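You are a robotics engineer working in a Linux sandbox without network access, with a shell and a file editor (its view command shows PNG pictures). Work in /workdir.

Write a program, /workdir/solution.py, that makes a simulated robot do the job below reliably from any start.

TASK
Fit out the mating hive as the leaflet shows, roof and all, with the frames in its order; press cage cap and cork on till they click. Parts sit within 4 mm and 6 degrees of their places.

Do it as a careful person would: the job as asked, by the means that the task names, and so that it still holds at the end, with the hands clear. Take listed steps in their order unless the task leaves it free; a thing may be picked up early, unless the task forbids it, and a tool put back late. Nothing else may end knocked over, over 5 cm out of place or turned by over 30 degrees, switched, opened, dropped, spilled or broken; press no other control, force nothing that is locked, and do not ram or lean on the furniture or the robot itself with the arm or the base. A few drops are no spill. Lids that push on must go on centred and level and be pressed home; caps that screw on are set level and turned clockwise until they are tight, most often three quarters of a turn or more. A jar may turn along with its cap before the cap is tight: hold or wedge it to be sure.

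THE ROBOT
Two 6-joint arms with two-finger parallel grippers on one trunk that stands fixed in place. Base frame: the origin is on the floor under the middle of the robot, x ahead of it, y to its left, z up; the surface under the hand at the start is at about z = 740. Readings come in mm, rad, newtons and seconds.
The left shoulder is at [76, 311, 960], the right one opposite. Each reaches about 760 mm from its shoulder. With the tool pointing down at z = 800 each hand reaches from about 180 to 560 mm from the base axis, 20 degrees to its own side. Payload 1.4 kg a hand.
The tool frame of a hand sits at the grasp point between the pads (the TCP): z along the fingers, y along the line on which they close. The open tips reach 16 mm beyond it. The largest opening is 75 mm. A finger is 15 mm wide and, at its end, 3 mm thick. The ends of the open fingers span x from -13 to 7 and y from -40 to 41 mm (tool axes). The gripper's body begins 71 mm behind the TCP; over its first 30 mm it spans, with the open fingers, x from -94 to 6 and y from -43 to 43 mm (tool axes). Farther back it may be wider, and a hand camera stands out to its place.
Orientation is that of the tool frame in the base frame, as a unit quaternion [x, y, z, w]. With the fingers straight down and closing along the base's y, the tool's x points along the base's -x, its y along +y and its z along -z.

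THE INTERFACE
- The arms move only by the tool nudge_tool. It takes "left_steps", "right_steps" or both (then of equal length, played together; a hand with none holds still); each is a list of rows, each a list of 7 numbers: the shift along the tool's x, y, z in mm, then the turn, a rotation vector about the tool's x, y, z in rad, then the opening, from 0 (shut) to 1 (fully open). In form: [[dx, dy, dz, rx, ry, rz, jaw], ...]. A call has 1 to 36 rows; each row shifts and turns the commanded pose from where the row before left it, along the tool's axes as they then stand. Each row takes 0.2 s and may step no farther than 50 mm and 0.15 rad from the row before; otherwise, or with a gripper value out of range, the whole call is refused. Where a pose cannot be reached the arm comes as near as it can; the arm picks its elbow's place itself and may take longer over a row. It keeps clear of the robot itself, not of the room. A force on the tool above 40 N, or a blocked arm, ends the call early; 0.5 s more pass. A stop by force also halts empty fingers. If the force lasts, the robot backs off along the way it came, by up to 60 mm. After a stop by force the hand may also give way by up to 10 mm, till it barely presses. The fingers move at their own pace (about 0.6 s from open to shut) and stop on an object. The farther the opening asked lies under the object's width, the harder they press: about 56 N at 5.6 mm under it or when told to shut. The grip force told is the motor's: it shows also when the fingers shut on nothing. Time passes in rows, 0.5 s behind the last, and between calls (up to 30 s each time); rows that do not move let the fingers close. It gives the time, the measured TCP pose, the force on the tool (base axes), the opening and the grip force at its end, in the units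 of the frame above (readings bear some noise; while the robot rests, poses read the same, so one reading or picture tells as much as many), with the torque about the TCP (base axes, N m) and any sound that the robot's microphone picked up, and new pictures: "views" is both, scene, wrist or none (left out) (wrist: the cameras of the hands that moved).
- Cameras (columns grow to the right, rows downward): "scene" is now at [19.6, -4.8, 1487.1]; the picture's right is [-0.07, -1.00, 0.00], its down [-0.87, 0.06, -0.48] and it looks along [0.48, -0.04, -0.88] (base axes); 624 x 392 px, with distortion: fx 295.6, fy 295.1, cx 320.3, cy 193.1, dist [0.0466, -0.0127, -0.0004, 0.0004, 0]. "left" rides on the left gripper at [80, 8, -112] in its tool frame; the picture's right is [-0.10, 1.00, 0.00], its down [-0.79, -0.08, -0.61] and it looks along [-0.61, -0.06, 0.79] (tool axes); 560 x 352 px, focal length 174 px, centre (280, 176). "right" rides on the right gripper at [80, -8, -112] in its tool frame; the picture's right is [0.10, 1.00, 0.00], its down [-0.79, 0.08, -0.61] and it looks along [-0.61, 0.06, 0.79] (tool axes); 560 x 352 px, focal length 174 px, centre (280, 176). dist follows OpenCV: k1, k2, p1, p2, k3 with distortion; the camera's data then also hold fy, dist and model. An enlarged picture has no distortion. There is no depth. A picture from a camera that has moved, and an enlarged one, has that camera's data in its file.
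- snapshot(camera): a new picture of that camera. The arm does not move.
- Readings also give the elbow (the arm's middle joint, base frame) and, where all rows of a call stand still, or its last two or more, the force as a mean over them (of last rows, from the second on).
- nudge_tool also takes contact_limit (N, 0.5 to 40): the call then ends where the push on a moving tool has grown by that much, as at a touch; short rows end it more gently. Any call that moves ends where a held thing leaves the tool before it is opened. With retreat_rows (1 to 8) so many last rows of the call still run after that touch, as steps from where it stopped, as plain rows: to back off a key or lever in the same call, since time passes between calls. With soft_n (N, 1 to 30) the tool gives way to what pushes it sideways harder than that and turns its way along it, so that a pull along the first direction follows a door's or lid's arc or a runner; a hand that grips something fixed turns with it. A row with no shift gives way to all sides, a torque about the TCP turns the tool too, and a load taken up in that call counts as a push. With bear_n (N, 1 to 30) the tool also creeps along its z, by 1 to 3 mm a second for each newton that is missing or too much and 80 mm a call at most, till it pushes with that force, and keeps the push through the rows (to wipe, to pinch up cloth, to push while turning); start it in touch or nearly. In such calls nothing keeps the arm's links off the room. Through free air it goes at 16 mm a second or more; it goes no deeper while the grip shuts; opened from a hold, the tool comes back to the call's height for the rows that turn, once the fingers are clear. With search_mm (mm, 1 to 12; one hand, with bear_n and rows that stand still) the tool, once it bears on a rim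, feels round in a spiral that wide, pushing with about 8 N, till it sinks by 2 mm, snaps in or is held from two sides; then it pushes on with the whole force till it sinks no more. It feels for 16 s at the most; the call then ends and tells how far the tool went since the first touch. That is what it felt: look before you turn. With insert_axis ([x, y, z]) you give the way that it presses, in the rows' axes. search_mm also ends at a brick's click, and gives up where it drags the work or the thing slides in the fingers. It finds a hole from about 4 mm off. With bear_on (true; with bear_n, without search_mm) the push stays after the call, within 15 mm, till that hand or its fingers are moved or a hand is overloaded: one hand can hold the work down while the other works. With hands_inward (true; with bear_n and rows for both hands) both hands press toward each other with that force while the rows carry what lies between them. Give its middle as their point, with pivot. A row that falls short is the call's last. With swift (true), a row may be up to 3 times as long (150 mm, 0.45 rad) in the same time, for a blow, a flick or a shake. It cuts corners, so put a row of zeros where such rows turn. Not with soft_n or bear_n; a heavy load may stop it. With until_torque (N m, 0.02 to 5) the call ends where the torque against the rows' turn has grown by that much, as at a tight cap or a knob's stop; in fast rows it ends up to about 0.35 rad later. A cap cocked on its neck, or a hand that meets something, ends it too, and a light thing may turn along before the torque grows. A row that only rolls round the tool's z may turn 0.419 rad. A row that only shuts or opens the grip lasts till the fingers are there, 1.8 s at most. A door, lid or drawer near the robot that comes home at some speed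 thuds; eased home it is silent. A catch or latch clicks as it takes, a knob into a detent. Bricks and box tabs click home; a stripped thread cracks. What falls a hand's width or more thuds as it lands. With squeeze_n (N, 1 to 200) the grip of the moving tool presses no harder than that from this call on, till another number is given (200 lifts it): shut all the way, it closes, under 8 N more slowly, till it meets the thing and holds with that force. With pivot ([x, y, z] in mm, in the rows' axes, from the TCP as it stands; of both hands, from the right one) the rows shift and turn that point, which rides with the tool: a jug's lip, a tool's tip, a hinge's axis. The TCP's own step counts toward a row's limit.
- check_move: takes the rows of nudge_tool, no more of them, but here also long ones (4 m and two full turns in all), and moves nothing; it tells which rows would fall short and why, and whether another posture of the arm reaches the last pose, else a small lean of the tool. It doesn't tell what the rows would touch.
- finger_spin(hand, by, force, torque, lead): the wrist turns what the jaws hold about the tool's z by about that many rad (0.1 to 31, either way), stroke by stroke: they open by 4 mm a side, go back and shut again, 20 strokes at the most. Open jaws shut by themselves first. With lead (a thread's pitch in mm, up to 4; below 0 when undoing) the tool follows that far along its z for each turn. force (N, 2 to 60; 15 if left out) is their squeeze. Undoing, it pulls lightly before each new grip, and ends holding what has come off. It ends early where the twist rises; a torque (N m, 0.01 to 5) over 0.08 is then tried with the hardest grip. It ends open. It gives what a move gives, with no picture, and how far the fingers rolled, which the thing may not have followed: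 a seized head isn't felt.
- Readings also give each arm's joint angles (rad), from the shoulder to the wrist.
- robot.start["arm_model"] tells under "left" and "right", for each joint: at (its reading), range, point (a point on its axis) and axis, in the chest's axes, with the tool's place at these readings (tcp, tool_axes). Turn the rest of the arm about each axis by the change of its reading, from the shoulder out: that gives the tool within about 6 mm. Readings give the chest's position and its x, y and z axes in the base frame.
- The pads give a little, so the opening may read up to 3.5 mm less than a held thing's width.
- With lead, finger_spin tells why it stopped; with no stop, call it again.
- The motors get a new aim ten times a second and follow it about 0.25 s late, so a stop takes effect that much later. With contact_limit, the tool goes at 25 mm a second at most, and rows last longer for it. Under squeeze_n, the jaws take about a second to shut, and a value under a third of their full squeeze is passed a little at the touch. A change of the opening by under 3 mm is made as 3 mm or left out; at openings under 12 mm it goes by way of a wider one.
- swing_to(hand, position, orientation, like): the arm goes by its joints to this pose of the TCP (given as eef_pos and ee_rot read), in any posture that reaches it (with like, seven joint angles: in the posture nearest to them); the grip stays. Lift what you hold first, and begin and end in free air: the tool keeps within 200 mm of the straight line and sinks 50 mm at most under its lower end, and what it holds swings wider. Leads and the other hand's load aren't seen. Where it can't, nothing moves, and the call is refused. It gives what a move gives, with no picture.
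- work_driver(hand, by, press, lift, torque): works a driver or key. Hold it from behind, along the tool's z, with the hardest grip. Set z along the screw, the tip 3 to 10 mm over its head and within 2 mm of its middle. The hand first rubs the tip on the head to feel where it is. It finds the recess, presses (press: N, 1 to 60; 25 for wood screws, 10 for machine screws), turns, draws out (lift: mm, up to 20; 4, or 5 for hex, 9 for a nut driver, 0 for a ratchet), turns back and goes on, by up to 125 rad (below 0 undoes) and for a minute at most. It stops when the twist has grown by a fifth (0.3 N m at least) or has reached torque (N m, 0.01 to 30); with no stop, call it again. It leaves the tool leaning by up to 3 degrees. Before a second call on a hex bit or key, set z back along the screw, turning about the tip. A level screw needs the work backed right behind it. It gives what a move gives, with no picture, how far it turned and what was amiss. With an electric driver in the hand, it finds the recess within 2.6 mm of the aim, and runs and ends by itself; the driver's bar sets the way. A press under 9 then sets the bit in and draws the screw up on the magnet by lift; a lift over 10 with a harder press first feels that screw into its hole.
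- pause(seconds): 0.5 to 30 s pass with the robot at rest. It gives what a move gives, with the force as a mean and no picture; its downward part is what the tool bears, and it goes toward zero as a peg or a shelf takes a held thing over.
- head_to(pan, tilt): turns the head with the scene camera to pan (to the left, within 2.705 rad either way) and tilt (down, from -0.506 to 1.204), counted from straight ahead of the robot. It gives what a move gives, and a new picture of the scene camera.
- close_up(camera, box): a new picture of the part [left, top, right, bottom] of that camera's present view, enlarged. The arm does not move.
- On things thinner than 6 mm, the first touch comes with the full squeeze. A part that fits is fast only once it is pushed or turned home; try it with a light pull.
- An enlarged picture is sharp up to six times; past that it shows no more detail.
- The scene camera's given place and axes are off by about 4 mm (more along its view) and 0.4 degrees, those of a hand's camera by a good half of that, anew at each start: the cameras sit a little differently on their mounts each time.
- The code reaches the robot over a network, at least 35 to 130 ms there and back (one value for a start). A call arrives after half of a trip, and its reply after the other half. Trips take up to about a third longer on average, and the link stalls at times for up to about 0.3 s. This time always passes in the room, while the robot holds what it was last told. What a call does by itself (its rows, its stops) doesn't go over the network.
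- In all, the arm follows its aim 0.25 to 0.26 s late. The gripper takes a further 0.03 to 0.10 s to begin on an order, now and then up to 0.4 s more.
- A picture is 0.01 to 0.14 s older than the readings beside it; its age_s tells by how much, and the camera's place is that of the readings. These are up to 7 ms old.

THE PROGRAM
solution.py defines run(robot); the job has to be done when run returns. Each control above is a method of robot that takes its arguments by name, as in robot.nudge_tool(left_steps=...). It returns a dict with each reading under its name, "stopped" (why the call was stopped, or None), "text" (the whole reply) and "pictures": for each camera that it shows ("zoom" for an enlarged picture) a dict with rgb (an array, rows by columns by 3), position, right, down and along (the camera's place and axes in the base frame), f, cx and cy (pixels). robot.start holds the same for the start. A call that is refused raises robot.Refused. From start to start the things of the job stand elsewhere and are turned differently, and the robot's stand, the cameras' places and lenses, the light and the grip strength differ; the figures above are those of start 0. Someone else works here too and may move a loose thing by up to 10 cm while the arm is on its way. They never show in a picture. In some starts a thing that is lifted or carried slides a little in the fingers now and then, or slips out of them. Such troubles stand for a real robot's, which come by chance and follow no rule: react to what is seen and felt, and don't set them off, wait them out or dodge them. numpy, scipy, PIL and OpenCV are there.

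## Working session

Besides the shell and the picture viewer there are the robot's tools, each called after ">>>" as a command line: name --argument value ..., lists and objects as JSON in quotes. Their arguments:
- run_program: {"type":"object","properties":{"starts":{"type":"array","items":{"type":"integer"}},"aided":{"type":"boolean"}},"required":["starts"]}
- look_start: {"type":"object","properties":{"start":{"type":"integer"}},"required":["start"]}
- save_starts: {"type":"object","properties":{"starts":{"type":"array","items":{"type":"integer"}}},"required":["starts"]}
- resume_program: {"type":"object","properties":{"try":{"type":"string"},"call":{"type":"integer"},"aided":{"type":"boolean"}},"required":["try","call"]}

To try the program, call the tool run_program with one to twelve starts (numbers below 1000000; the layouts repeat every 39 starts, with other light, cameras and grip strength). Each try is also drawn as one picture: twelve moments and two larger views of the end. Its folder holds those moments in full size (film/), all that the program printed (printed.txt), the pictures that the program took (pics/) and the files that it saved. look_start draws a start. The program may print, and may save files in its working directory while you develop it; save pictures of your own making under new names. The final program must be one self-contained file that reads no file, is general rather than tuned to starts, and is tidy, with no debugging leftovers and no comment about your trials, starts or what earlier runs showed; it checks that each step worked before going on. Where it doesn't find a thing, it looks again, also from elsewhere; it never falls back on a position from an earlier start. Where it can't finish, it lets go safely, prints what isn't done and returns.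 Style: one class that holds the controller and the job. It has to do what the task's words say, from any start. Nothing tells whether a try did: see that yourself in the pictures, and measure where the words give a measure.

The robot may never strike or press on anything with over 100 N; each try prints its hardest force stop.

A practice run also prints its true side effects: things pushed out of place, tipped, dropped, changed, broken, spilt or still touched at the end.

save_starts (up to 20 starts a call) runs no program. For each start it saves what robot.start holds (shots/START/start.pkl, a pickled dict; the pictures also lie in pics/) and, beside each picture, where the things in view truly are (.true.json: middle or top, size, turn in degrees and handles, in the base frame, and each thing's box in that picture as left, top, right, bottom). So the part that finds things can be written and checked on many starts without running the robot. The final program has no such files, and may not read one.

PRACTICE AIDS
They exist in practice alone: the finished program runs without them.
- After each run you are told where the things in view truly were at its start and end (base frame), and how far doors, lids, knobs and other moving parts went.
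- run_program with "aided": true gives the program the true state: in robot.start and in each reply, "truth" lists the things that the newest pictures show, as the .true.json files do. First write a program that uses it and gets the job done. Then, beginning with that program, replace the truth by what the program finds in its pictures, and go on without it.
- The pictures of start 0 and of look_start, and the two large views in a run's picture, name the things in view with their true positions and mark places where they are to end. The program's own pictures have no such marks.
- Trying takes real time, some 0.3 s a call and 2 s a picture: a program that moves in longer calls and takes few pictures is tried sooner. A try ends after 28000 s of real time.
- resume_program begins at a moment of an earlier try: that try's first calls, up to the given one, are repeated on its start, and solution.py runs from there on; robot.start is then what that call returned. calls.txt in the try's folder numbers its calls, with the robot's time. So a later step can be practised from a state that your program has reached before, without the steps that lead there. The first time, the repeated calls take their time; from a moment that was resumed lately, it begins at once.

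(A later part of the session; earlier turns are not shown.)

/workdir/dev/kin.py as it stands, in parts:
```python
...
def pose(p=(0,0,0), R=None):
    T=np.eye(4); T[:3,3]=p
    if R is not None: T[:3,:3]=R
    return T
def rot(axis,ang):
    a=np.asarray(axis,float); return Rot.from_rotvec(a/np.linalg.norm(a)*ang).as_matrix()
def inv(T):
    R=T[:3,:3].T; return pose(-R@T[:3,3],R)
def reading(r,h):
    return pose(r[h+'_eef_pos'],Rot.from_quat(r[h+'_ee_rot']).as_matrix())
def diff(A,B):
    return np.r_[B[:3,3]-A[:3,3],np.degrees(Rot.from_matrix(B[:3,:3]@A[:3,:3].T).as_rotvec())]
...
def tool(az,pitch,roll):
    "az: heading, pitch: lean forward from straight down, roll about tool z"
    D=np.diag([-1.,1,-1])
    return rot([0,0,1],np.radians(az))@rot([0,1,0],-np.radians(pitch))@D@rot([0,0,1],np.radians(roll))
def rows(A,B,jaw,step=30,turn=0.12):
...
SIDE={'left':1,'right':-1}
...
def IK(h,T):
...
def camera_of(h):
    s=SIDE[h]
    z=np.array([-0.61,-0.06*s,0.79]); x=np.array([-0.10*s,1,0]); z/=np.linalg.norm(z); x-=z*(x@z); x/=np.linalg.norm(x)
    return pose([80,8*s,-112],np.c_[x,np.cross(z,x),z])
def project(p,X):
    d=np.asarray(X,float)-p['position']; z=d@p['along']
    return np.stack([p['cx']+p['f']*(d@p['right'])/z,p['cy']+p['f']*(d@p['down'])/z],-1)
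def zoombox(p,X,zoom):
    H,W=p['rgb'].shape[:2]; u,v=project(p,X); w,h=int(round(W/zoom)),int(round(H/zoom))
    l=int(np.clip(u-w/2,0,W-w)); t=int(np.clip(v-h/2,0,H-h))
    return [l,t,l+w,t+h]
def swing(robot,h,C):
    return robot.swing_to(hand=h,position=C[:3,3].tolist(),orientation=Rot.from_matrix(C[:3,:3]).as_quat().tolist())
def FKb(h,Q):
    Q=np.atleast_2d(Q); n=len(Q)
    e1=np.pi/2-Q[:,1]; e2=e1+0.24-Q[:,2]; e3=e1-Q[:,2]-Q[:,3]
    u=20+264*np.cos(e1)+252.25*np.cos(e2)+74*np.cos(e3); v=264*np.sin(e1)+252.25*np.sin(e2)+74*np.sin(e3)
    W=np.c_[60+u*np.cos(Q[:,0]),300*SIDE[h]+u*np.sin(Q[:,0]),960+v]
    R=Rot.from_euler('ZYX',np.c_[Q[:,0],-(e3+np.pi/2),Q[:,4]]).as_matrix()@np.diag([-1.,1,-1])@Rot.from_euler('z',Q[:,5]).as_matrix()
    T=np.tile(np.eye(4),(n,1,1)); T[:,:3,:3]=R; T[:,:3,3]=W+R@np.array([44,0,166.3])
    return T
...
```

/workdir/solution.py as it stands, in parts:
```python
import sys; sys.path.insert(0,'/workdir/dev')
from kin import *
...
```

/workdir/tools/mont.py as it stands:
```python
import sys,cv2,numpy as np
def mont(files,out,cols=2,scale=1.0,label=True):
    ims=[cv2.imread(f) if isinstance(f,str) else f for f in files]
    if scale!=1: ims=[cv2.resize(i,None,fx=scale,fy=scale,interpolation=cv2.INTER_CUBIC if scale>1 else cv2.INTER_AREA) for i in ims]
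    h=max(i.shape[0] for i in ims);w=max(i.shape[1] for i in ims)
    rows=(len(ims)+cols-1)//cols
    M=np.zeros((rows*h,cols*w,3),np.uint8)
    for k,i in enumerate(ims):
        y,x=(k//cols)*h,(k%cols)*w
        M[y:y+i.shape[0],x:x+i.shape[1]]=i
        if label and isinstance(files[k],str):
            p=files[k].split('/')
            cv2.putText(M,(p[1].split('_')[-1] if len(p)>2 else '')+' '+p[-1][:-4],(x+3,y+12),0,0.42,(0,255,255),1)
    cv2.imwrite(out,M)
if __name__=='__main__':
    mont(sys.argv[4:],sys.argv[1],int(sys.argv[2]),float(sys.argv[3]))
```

View /workdir/view/a.png

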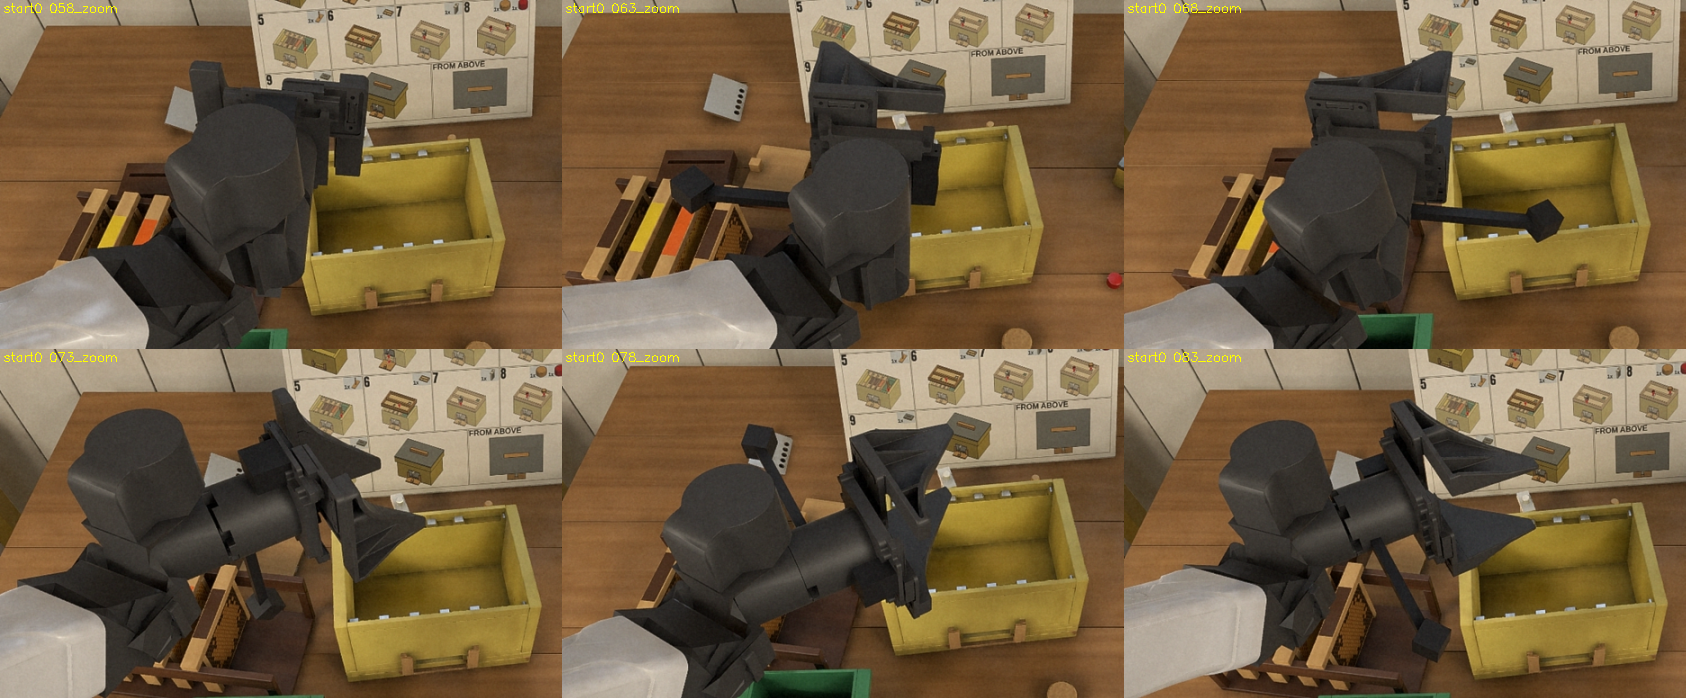

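```bash
cd /workdir; python3 - <<'E'
import pickle,cv2,sys
sys.path.insert(0,'tools'); from mont import mont
d=pickle.load(open('runs/008_start0/data.pkl','rb'))
print(d['top0'].keys())
last=None
for k,r in d.items():
    b=[t['centre'] for t in r.get('truth',[]) if t['name']=='hive box']
    if b and b!=last: print(k,b,list(r['pictures'].values())[0]['position']); last=b
d=pickle.load(open('runs/008_start11/data.pkl','rb'))
g=lambda k:list(d[k]['pictures'].values())[0]['rgb'][...,::-1]
mont([g(k) for k in ['entrance','entrance2','top','queen cage w','mouse guard w','landing board w','feed cork w','cage cap w','feeder float w']],'view/b.png',3)
E
```

```text
dict_keys(['stopped', 'text', 'taken', 'truth', 'pictures'])
scene [[496.0, 12.0, 807.0]] [2.7500e+01 1.0000e-01 1.4955e+03]
entrance20 [[551.0, 36.0, 807.0]] [ 331.9   14.7 1000.4]
```

View /workdir/view/b.png

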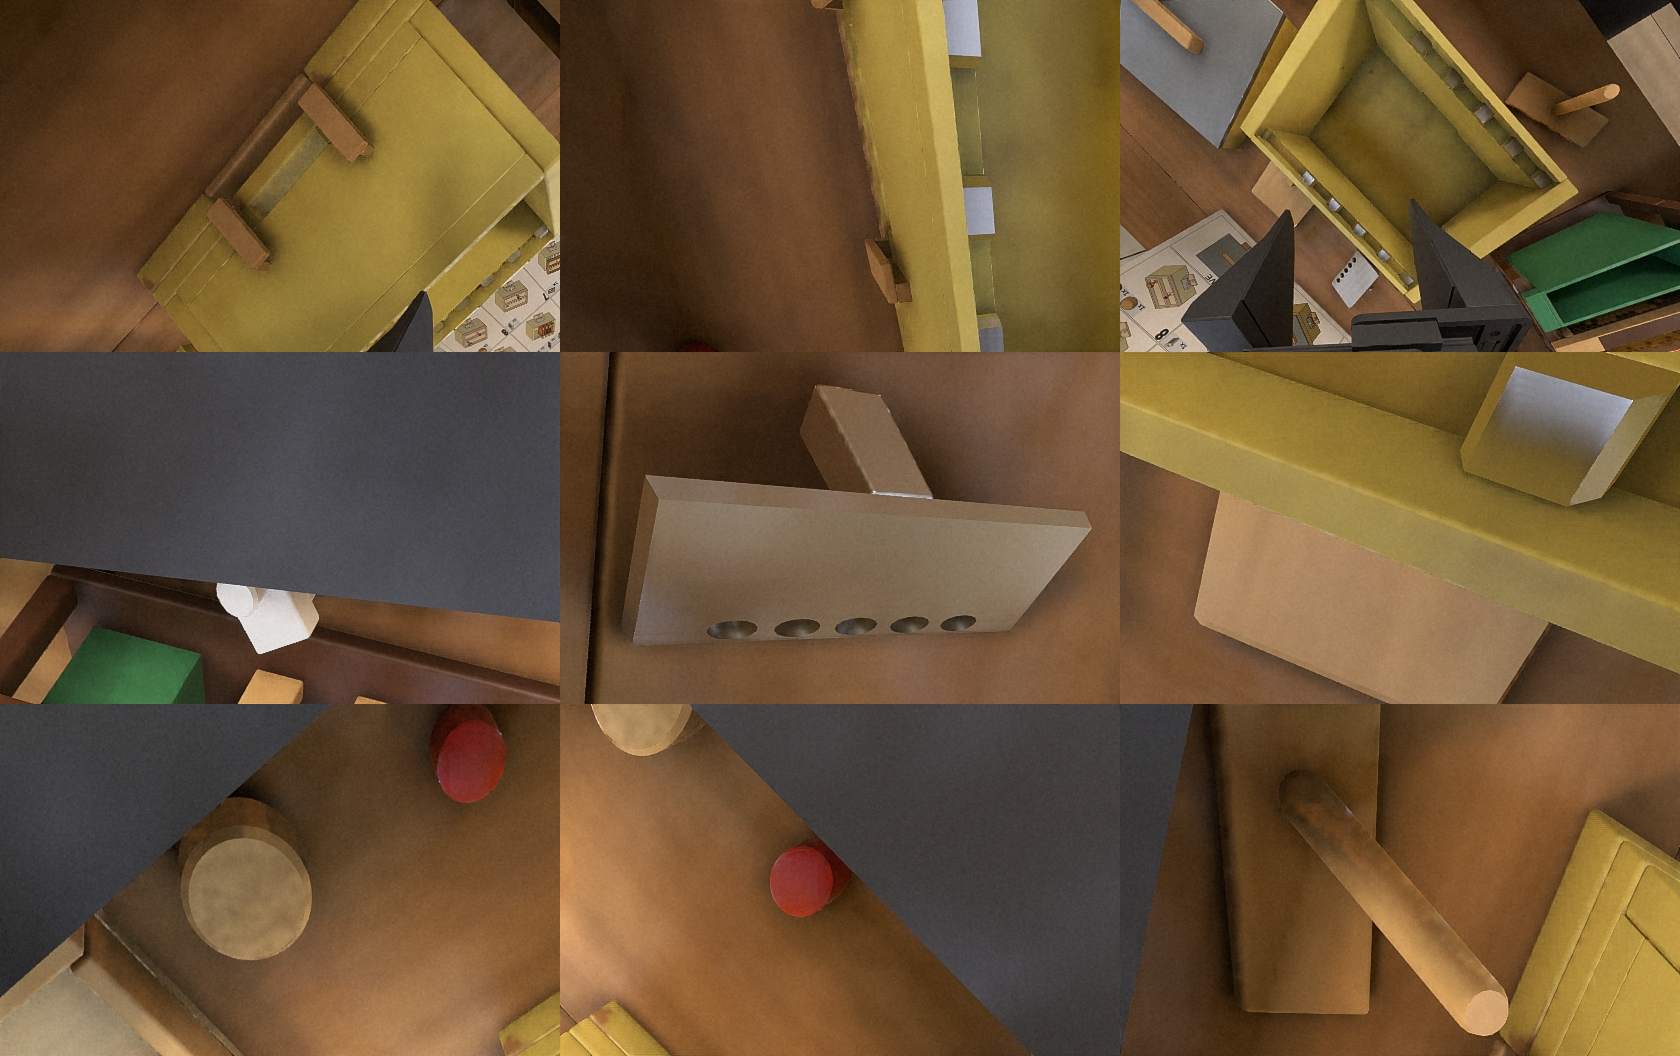

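```bash
cd /workdir; cat > tools/meas.py <<'E'
import sys; sys.path.insert(0,'/workdir/dev'); sys.path.insert(0,'/workdir/tools')
from kin import *
from mont import mont
import cv2,pickle
def pic(r): return list(r['pictures'].values())[0]
def rect(p,O,U,V,ur,vr,k=3,grid=10,gain=1):
    "view of the plane O+uU+vV, v upward"
    u=np.arange(ur[0],ur[1],1/k); v=np.arange(vr[1],vr[0],-1/k)
    X=np.array(O)+u[None,:,None]*np.array(U)+v[:,None,None]*np.array(V)
    uv=project(p,X).astype(np.float32)-0.5
    im=cv2.remap(np.ascontiguousarray(p['rgb'][...,::-1]),uv[...,0],uv[...,1],cv2.INTER_CUBIC)
    im=np.clip(255*(im/255.)**(1/gain),0,255).astype(np.uint8); o=im.copy()
    for a in range(int(np.ceil(ur[0]/grid))*grid,int(ur[1]),grid):
        x=int(round((a-ur[0])*k)); cv2.line(o,(x,0),(x,im.shape[0]),(255,255,0),1)
    for a in range(int(np.ceil(vr[0]/grid))*grid,int(vr[1]),grid):
        y=int(round((vr[1]-a)*k)); cv2.line(o,(0,y),(im.shape[1],y),(255,255,0),1)
    im=cv2.addWeighted(im,0.72,o,0.28,0)
    g2=grid*(2 if grid*k<36 else 1)
    for a in range(int(np.ceil(ur[0]/g2))*g2,int(ur[1]),g2): cv2.putText(im,str(a),(int((a-ur[0])*k)-8,10),0,0.35,(255,255,255),1)
    for a in range(int(np.ceil(vr[0]/g2))*g2,int(vr[1]),g2): cv2.putText(im,str(a),(0,int((vr[1]-a)*k)+3),0,0.35,(255,255,255),1)
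    return im
E
python3 - <<'E'
import sys; sys.path.insert(0,'/workdir/tools')
from meas import *
d=pickle.load(open('runs/008_start0/data.pkl','rb'))
ims=[]
for n in ('gx-1','gx-0','gy+1','gy+0'):
    T=reading(d[n+'w'],'left'); p=pic(d[n]); print((inv(T)@[*p['position'],1]).round())
    if n[1]=='x': ims.append(rect(p,(T@[-44,0,0,1])[:3],T[:3,2],T[:3,1],(-220,40),(-100,100),3,gain=1.8))
    else: ims.append(rect(p,T[:3,3],T[:3,2],T[:3,0],(-220,40),(-130,110),3,gain=1.8))
mont([np.vstack(ims[0::2]),np.vstack(ims[1::2])],'view/a.png',2)
E
```

```text
[-468.   -6.  -61.    1.]
[-468.   -5.  -60.    1.]
[  -4. -474.  -65.    1.]
[  -4. -474.  -63.    1.]
```

View /workdir/view/a.png

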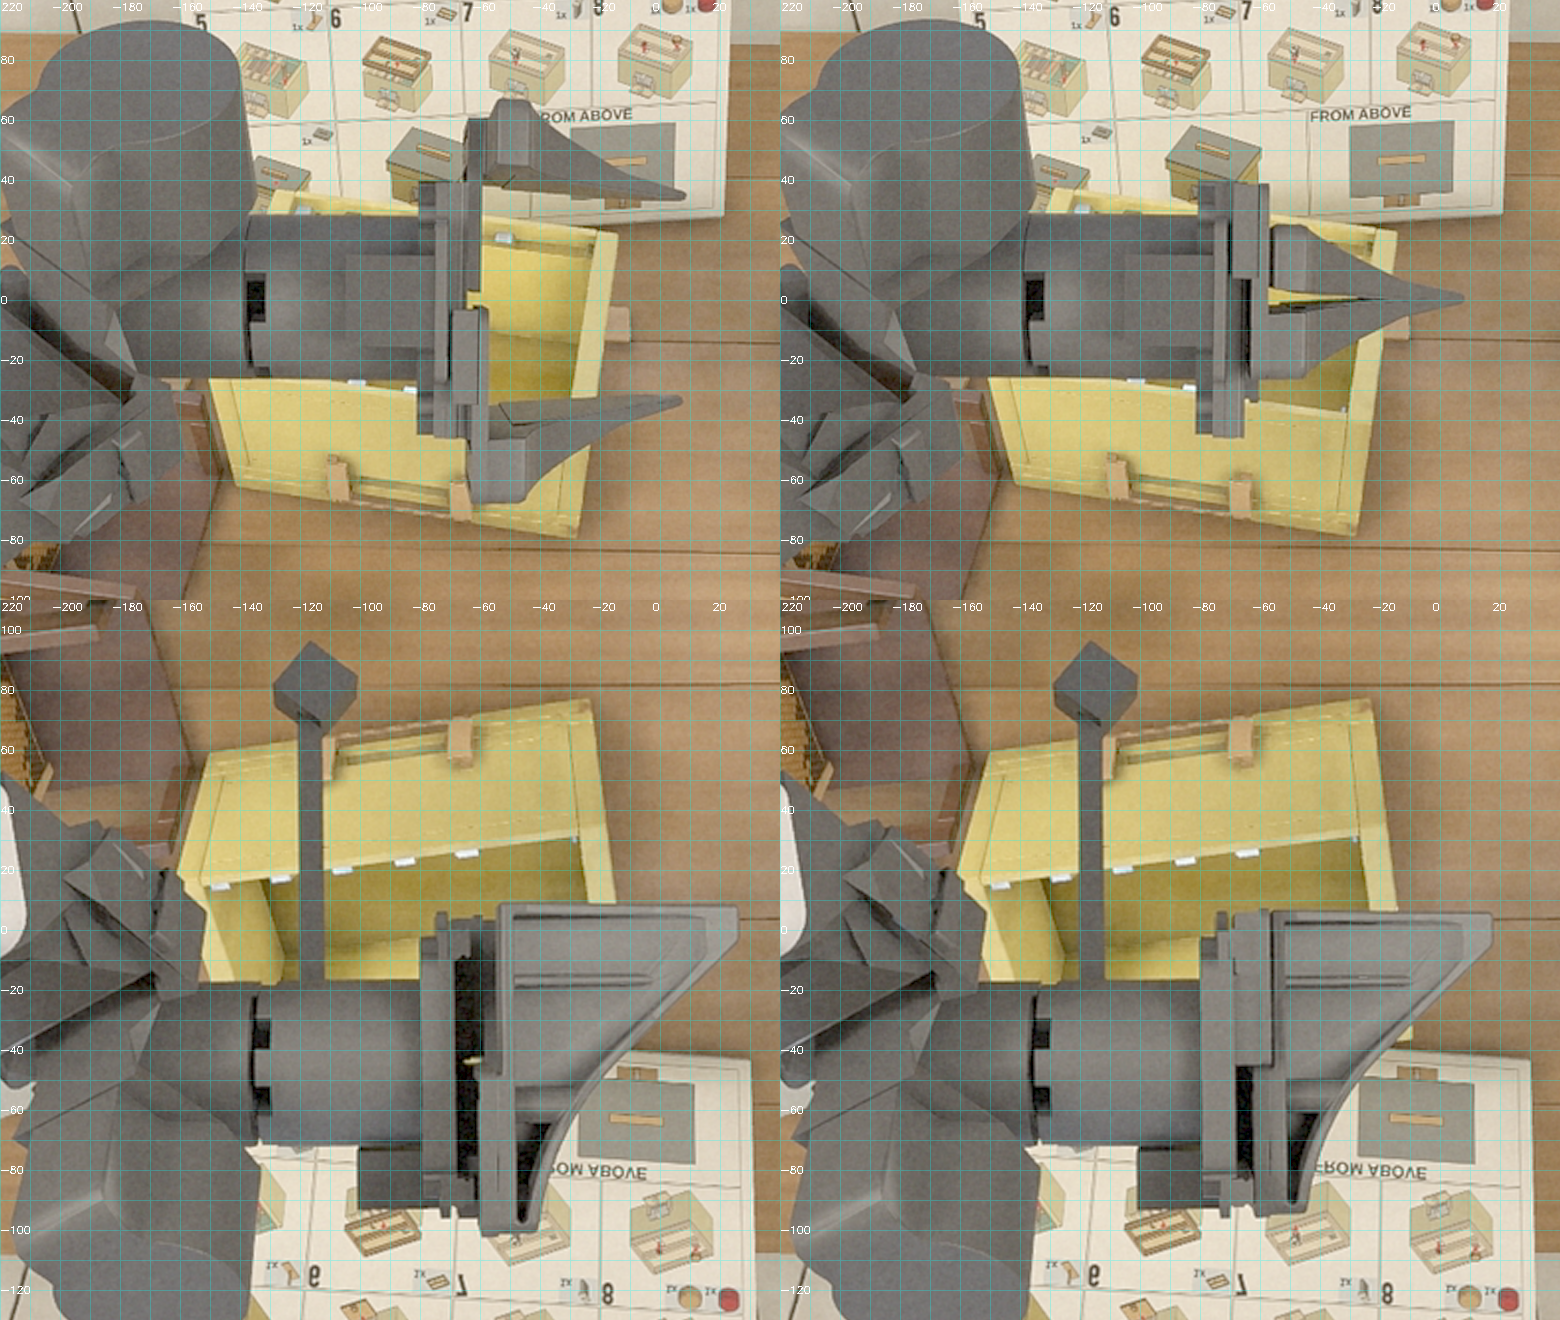

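```bash
cd /workdir; python3 - <<'E'
import sys; sys.path.insert(0,'/workdir/tools')
from meas import *
d=pickle.load(open('runs/008_start11/data.pkl','rb'))
th={t['name']:t for t in d['scene']['truth']}
def F(n): t=th[n]; return pose([*t['centre'][:2],740],rot([0,0,1],np.radians(t['yaw'])))
def top(n,z,ur,vr,k,key=None,g=10): T=F(n); return rect(pic(d[key or n]),(T@[0,0,z,1])[:3],T[:3,0],T[:3,1],ur,vr,k,g,1.2)
def front(n,y,ur,vr,k,key=None,g=10): T=F(n); return rect(pic(d[key or n]),(T@[0,y,0,1])[:3],T[:3,0],T[:3,2],ur,vr,k,g,1.2)
a=[top('hive box',135,(-135,135),(-100,100),3),top('crown board',30,(-135,135),(-100,100),3),top('hive roof',46,(-135,135),(-100,100),3),top('frame rack',104,(-135,135),(-100,100),3)]
mont(a,'view/a.png',2)
g=lambda k:list(d[k]['pictures'].values())[0]['rgb'][...,::-1]
d0=pickle.load(open('runs/008_start0/data.pkl','rb'))
g0=lambda k:list(d0[k]['pictures'].values())[0]['rgb'][...,::-1]
mont([g0(k) for k in ['entrance','queen cage w','mouse guard w','landing board w','feed cork w','cage cap w']],'view/b.png',3)
E
```

```text
(no output)
```

View /workdir/view/a.png

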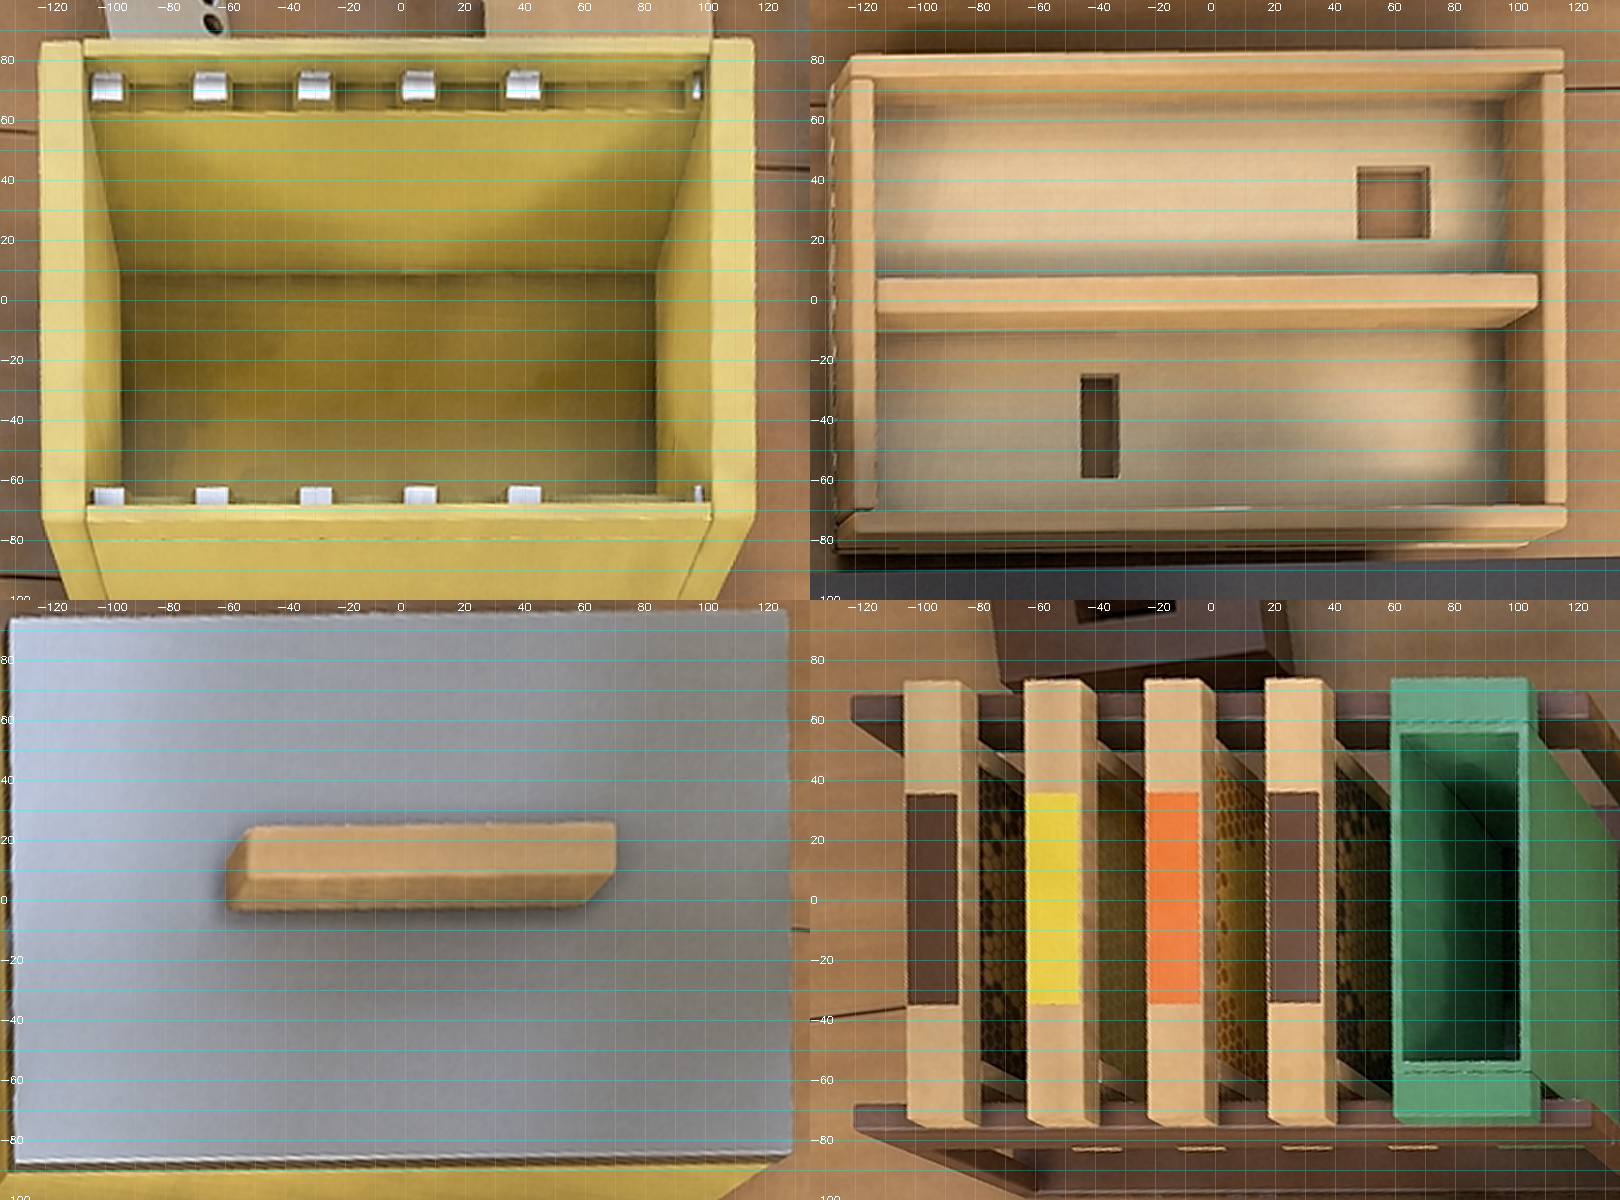

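View /workdir/view/b.png

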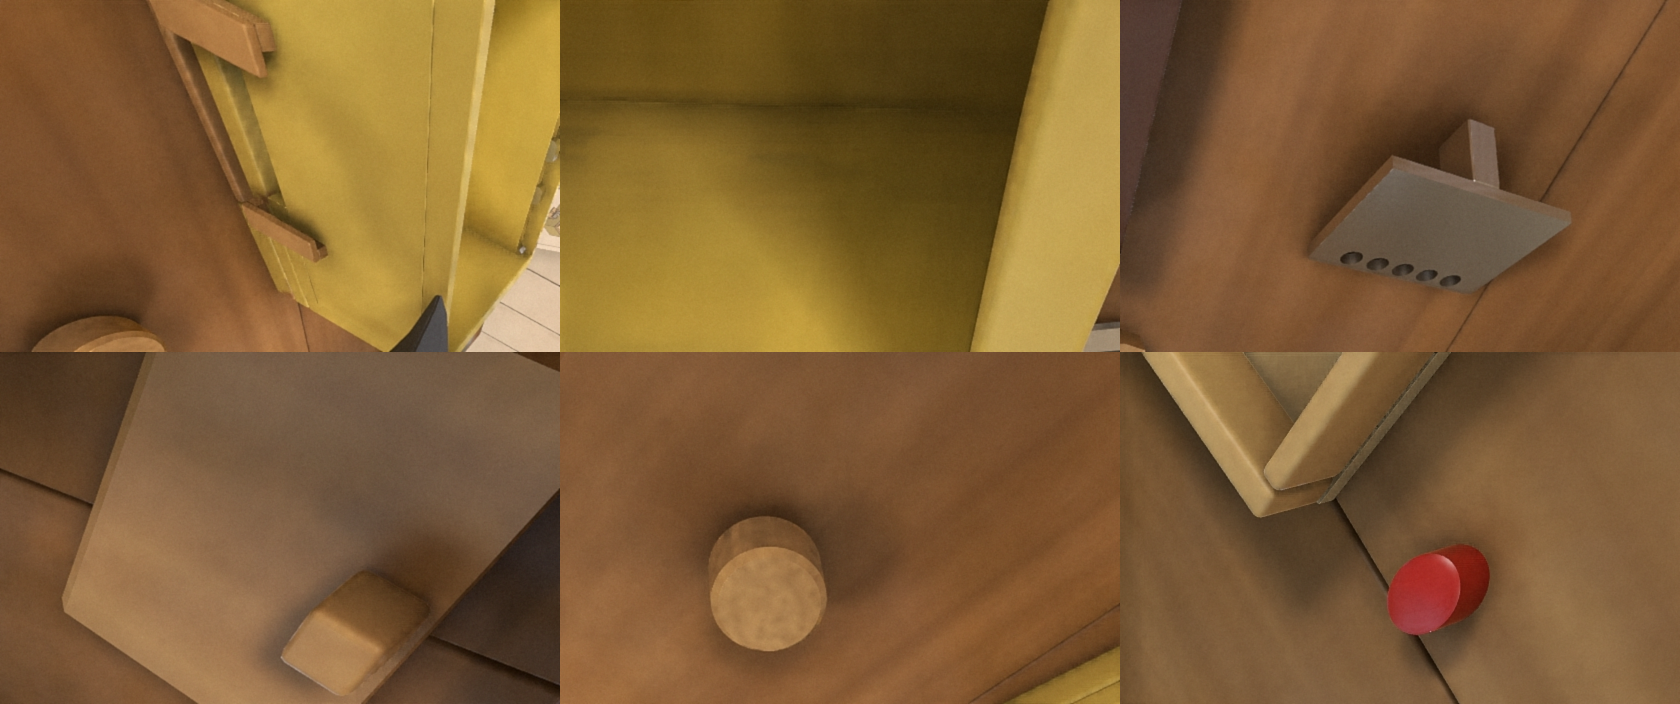

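```bash
cd /workdir; cat > dev/vis.py <<'E'
import numpy as np, cv2
from scipy.spatial import ConvexHull
from scipy.spatial.transform import Rotation as Rot
from kin import pose,rot,inv

def solid(points,colour):
    P=np.asarray(points,float); hull=ConvexHull(P)
    planes=hull.equations[np.unique(hull.equations.round(4)+0.0,axis=0,return_index=True)[1]]
    on=np.abs(P@planes[:,:3].T+planes[:,3])<2e-2
    edges=[]
    for i in range(len(P)):
        for j in range(i):
            f=np.flatnonzero(on[i]&on[j])
            if len(f)>=2: edges.append((P[i],P[j],planes[f[0],:3],planes[f[1],:3]))
    c=(P.min(0)+P.max(0))/2
    return dict(points=P,planes=planes,edges=np.array(edges),colour=np.array(colour,float),centre=c,radius=np.linalg.norm(P-c,axis=1).max())
def block(xs,ys,zs,colour): return solid([(x,y,z) for x in xs for y in ys for z in zs],colour)
def drum(r,zs,colour,n=24,at=(0,0)):
    a=np.arange(n)*2*np.pi/n; r=np.broadcast_to(r,2)
    return solid([(at[0]+k*np.cos(t),at[1]+k*np.sin(t),z) for k,z in zip(r,zs) for t in a],colour)
def apply(T,X): return X@T[:3,:3].T+T[:3,3]

def view(p):
    "picture -> camera pose, intrinsics, log colour"
    v=dict(T=pose(p['position'],Rot.from_matrix(np.c_[p['right'],p['down'],p['along']]).as_matrix()),f=p['f'],c=np.array([p['cx'],p['cy']])-0.5,rgb=p['rgb'])
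    v['log']=np.log(cv2.GaussianBlur(p['rgb'].astype(np.float32),(0,0),0.8)+12)
    return v
def pixels(v,X): return v['c']+v['f']*X[...,:2]/X[...,2:]

def cast(bodies,D):
    "rays D (camera frame, z=1) against bodies [(solids, pose in camera)] -> depth, body, colour, normal"
    n=len(D); depth=np.full(n,np.inf); who=np.full(n,-1); col=np.zeros((n,3)); nor=np.zeros((n,3))
    U=D/np.linalg.norm(D,axis=1,keepdims=True)
    for k,(solids,T) in enumerate(bodies):
        o=-T[:3,:3].T@T[:3,3]; L=D@T[:3,:3]; V=U@T[:3,:3]
        for s in solids:
            c=s['centre']-o; far=c@c-s['radius']**2
            idx=np.flatnonzero(V@c>np.sqrt(far)) if far>0 else np.arange(n)
            if not len(idx): continue
            N=s['planes'][:,:3]; den=L[idx]@N.T; num=-(N@o+s['planes'][:,3])
            t=num/np.where(np.abs(den)<1e-12,1e-12,den)
            near=np.where(den<0,t,-np.inf); face=near.argmax(1); t0=near.max(1)
            hit=(t0<np.where(den<0,np.inf,t).min(1))&(t0>1)&(t0<depth[idx]-1e-6)
            i=idx[hit]; depth[i]=t0[hit]; who[i]=k; col[i]=s['colour']; nor[i]=N[face[hit]]@T[:3,:3].T
    return depth,who,col,nor

def outline(v,bodies,k,step=6,border=4):
    "edge points of body k that show in the view"
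    solids,T=bodies[k]; E=np.concatenate([s['edges'] for s in solids])
    o=-T[:3,:3].T@T[:3,3]
    fa=((o-E[:,0])*E[:,2]).sum(1)>0; fb=((o-E[:,0])*E[:,3]).sum(1)>0
    E=E[(fa!=fb)|(fa&fb&((E[:,2]*E[:,3]).sum(1)<0.8))]
    d=E[:,1]-E[:,0]; A,B=apply(T,E[:,0]),apply(T,E[:,1]); A[:,2]=A[:,2].clip(30); B[:,2]=B[:,2].clip(30)
    cnt=np.clip(np.round(np.linalg.norm(pixels(v,A)-pixels(v,B),axis=1)/step),1,150).astype(int)
    e=np.repeat(np.arange(len(E)),cnt); s=(np.arange(len(e))-np.repeat(np.cumsum(cnt)-cnt,cnt)+0.5)/cnt[e]
    P=E[e,0]+d[e]*s[:,None]; X=apply(T,P); t=d[e]@T[:3,:3].T
    H,W=v['rgb'].shape[:2]; uv=pixels(v,X)
    ok=(X[:,2]>20)&(uv>border).all(1)&(uv<(W-border,H-border)).all(1)
    P,X,t,uv,e=P[ok],X[ok],t[ok],uv[ok],e[ok]
    g=t[:,:2]-X[:,:2]/X[:,2:]*t[:,2:]; n=np.c_[-g[:,1],g[:,0]]; n/=np.linalg.norm(n,axis=1,keepdims=True)+1e-12
    D=X/X[:,2:]; off=np.c_[n,np.zeros(len(n))]*(0.05/X[:,2:])
    dep,who,col,nor=(a.reshape(2,len(n),*a.shape[1:]) for a in cast(bodies,np.r_[D-off,D+off]))
    with np.errstate(invalid='ignore'):
        seen=(np.abs(dep.min(0)-X[:,2])<1.0)&(who==k).any(0)
        real=((nor[0]*nor[1]).sum(1)<0.85)|(np.abs(col[0]-col[1]).sum(1)>1)|(np.abs(dep[0]-dep[1])>2)
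    ok=seen&real
    return dict(P=P[ok],uv=uv[ok],n=n[ok],e=e[ok],col=col[:,ok],nor=nor[:,ok],who=who[:,ok],dep=dep[:,ok])

def profiles(v,uv,n,L):
    "colour step across each edge point, at offsets -L..L px"
    s=np.arange(-L-1,L+2,dtype=np.float32); t=np.c_[-n[:,1],n[:,0]]; acc=0
    for a in (-2,0,2):
        m=((uv+a*t)[:,None]+s[None,:,None]*n[:,None]).astype(np.float32)
        acc=acc+cv2.remap(v['log'],m[...,0],m[...,1],cv2.INTER_LINEAR,borderMode=cv2.BORDER_REPLICATE)
    return (acc[:,2:]-acc[:,:-2])/3

def draw(v,bodies,ks=None,scale=1,step=5):
    im=cv2.resize(v['rgb'][...,::-1],None,fx=scale,fy=scale,interpolation=cv2.INTER_CUBIC)
    for k in ks if ks is not None else range(len(bodies)):
        for u in (outline(v,bodies,k,step/scale)['uv']+0.5)*scale-0.5:
            im[int(round(u[1])),int(round(u[0]))]=(255,255,0)
    return im

def peaks(G,floor=0.02):
    S=np.linalg.norm(G,axis=2); a,b,c=S[:,:-2],S[:,1:-1],S[:,2:]
    top=(b>=a)&(b>c)&(b>floor)
    sub=0.5*(a-c)/np.minimum(a-2*b+c,-1e-9)
    L=(S.shape[1]-1)//2
    return np.where(top,b,0),np.arange(-L+1,L)+np.where(top,sub,0)

def jac(v,X,n,centre):
    "px along n for a twist (mm, rad) about centre, camera axes"
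    g=np.c_[n,-(n*X[:,:2]).sum(1)/X[:,2]]*(v['f']/X[:,2:])
    return np.c_[g,np.cross(X-centre,g)]
def twist(x,centre):
    R=Rot.from_rotvec(x[3:]).as_matrix(); return pose(centre+x[:3]-R@centre,R)

def simplefit(v,bodies,k,sig=(10,10,10,.05,.05,.05),widths=(14,8,4,2,1.2,1)):
    bodies=list(bodies); solids,T=bodies[k]; x0=np.zeros(6)
    for w in widths:
        o=outline(v,bodies,k); X=apply(T,o['P']); c=X.mean(0); J=jac(v,X,o['n'],c)
        S,pos=peaks(profiles(v,o['uv'],o['n'],int(2.5*w)+3)); S=S/(S+0.15); x=np.zeros(6)
        for it in range(8):
            r=pos-(J@x)[:,None]; W=S*np.exp(-0.5*(r/w)**2); tot=W.sum(1); y=(W*pos).sum(1)/(tot+1e-9); wt=tot/(tot+0.1)/w**2
            Pr=np.diag(1/np.array(sig)**2)
            x=np.linalg.solve(J.T@(J*wt[:,None])+Pr,J.T@(wt*y)-Pr@x0)
        x0+=x; T=twist(x,c)@T; bodies[k]=(solids,T)
    return T
E
cat > dev/parts.py <<'E'
from vis import *
YEL=(185,160,50); WOOD=(190,145,90); PLY=(205,170,115); STEEL=(170,170,172); DARK=(75,45,32); GREEN=(60,135,80); WHITE=(215,212,200); RED=(185,35,40); CORK=(175,130,78); GREY=(130,132,138)
pm=lambda a:(-a,a)
def mirror(a,b): return [(a,b),(-b,-a)]
def box(w=60,ledge=122,fl=14):
    S=[block(pm(119),pm(80),(0,fl),YEL)]
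    S+=[block(x,pm(80),(0,135),YEL) for x in mirror(105,119)]
    S+=[block(pm(105),y,(0,135),YEL) for y in mirror(75,80)]
    S+=[block(pm(105),y,(0,ledge),YEL) for y in mirror(w,80)]
    return S
E
python3 - <<'E'
import sys; sys.path.insert(0,'/workdir/tools')
from meas import *
from parts import *
ims=[]
B={}
for s,key in ((11,'hive box'),(11,'top'),(11,'entrance'),(0,'hive box')):
    d=pickle.load(open(f'runs/008_start{s}/data.pkl','rb'))
    t={t['name']:t for t in d['scene']['truth']}['hive box']
    T=pose([*t['centre'][:2],740],rot([0,0,1],np.radians(t['yaw'])))@pose([0,4.5,0])
    v=view(pic(d[key])); S=box()
    Tc=simplefit(v,[(S,inv(v['T'])@T)],0,widths=(30,20,14,8,4,2,1.2,1) if key!='hive box' else (10,6,3,1.5,1))
    print(diff(T,v['T']@Tc).round(1))
    ims.append(draw(v,[(S,Tc)],scale=1.3,step=3))
mont(ims,'view/a.png',2)
E
```

```text
[ 3.8  2.5 -0.9 -0.1 -0.3  0.2]
[ 5.1 -5.5 -1.5 -0.3 -1.  -0.4]
[ 10.8 -21.2  -4.   -0.6  -0.6  -5.8]
[ 4.4  4.9 -4.9  0.1 -0.3 -0.1]
```

View /workdir/view/a.png

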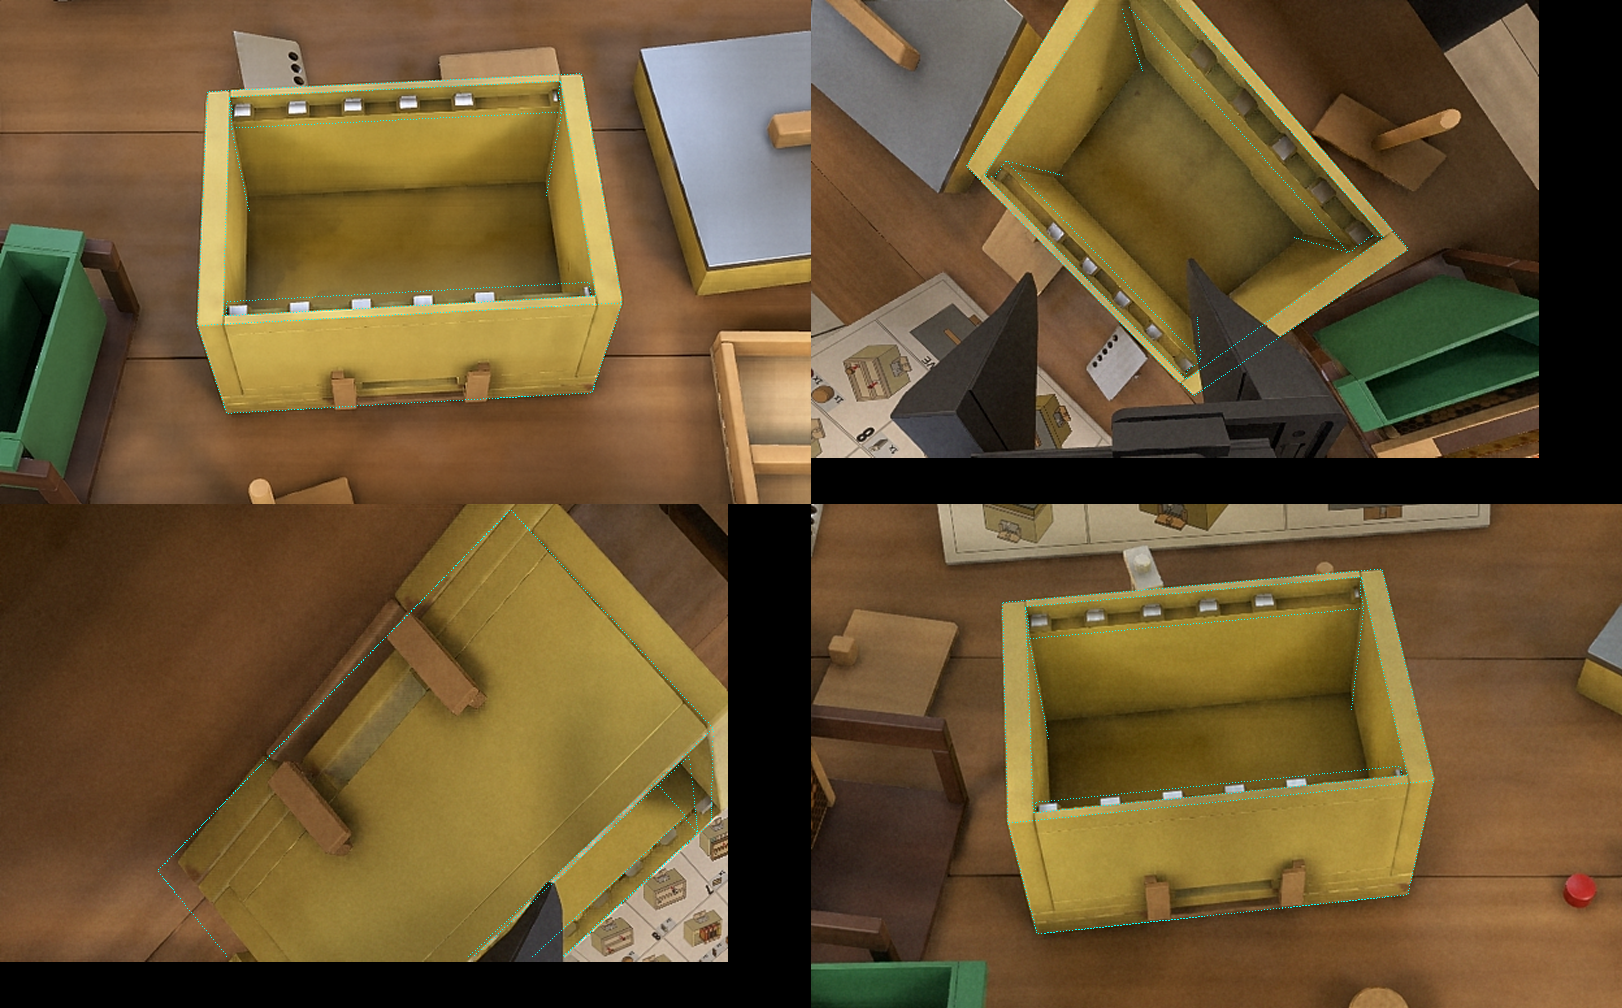

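```bash
cd /workdir; cat >> dev/kin.py <<'E'
FING=[(x,r,z) for z,r,xs in ((14,2,(4,-4)),(6,2.5,(3.5,-5,-14)),(-2,3,(3,-6,-15,-23)),(-11,4.5,(2,-9,-20,-31)),(-21,7,(0,-13,-26,-39)),(-33,9.5,(-3,-20,-37,-54)),(-48,12,(-5,-24,-44,-64,-84))) for x in xs]
def spheres(h,w):
    S=[(x,s*(w/2+r),z,r) for x,r,z in FING for s in (1,-1)]
    S+=[(x,y,-69,14) for x in (-6,-31,-57,-82) for y in (-30,0,30)]+[(-44,0,z,32) for z in (-100,-135,-166)]+[(-82,0,-92,16),(81,8*SIDE[h],-116,17)]+[(x,0,-117,8) for x in (0,20,40,60)]
    return np.array(S,float)
def safeview(h,target,eye,truth,margin=25,zmin=790,seed=0,n=400000):
    rng=np.random.default_rng(seed)
    Q=rng.uniform([-1.4,-0.5,0.5,-0.5,-1.2,-1.9],[1.4,1.5,2.4,1.45,1.2,1.9],(n,6))
    T=FKb(h,Q); Cm=T@camera_of(h)
    d=np.einsum('nji,nj->ni',Cm[:,:3,:3],np.array(target)-Cm[:,:3,3])
    u,v=174*d[:,0]/d[:,2],174*d[:,1]/d[:,2]
    ok=(d[:,2]>0)&(abs(u)<170)&(v<-50)&(v>-130)
    c=np.linalg.norm(Cm[:,:3,3]-eye,axis=1)+0.1*abs(u)+1e5*~ok
    S=spheres(h,75)
    for i in np.argsort(c)[:3000]:
        X=S[:,:3]@T[i,:3,:3].T+T[i,:3,3]; r=S[:,3]+margin
        if (X[:,2]-r<zmin).any() or ((X[:,0]-r<200)&(X[:,2]-r<930)).any() or (X[:,0]+r>680).any(): continue
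        good=True
        for t in truth:
            L=(X-t['centre'])@rot([0,0,1],np.radians(t['yaw']))
            if (np.linalg.norm(np.maximum(np.abs(L)-np.array(t['size'])/2,0),axis=1)<r).any(): good=False;break
        if good and IK(h,pose([0,0,max(0,1000-T[i,2,3])])@T[i])[1]: return T[i]
E
cat > solution.py <<'E'
import sys; sys.path.insert(0,'/workdir/dev')
from kin import *
import pickle,time
def run(robot):
    log={}
    robot.swing_to(hand='right',position=[130,-560,1000],orientation=[0,1,0,0])
    robot.swing_to(hand='left',position=[130,560,1000],orientation=[0,1,0,0])
    r=robot.head_to(pan=0,tilt=0.95); pc=r['pictures']['scene']; log['scene']=r; truth=r['truth']
    th={t['name']:t for t in truth}
    for n,t in th.items():
        if 'frame' in n and n not in('frame feeder','frame rack'): continue
        log[n]=robot.close_up(camera='scene',box=zoombox(pc,t['centre'],6 if max(t['size'])<200 else 4))
    b=th['hive box']; B=pose(b['centre'],rot([0,0,1],np.radians(b['yaw'])))
    P=lambda *x:(B@[*x,1])[:3]
    views=[('e1',P(0,-80,-40),P(0,-230,40),4),('e2',P(0,-80,-40),P(-130,-190,50),4),('e3',P(0,-80,-40),P(0,-125,160),5),('t1',P(-40,70,55),P(-40,-40,200),4),('t2',P(60,70,55),P(0,0,220),4)]
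    for n in ('queen cage','mouse guard','landing board','feed cork','feeder float'):
        if n in th:
            c=np.array(th[n]['centre'])
            for k,e in enumerate(([-130,80,110],[-80,-110,130])): views.append((n+' w%d'%k,c,c+e,5))
    for n,tg,eye,z in views:
        h='left' if tg[1]>-100 else 'right'
        T=safeview(h,tg,eye,truth)
        if T is None: continue
        U=pose([0,0,max(0,1000-T[2,3])])@T
        try:
            swing(robot,h,U)
        except robot.Refused as e: print(n,e); continue
        w=robot.nudge_tool(**{h+'_steps':rows(U,T,1)+[[0,0,0,0,0,0,1]]*3},views='wrist'); log[n+'_']=w
        log[n]=robot.close_up(camera=h,box=zoombox(w['pictures'][h],tg,z*0.75))
        robot.nudge_tool(**{h+'_steps':rows(T,U,1)})
        swing(robot,h,pose([300,400*SIDE[h],1060],tool(0,30,0)))
    pickle.dump(log,open('data.pkl','wb'))
E
```

```text
(no output)
```

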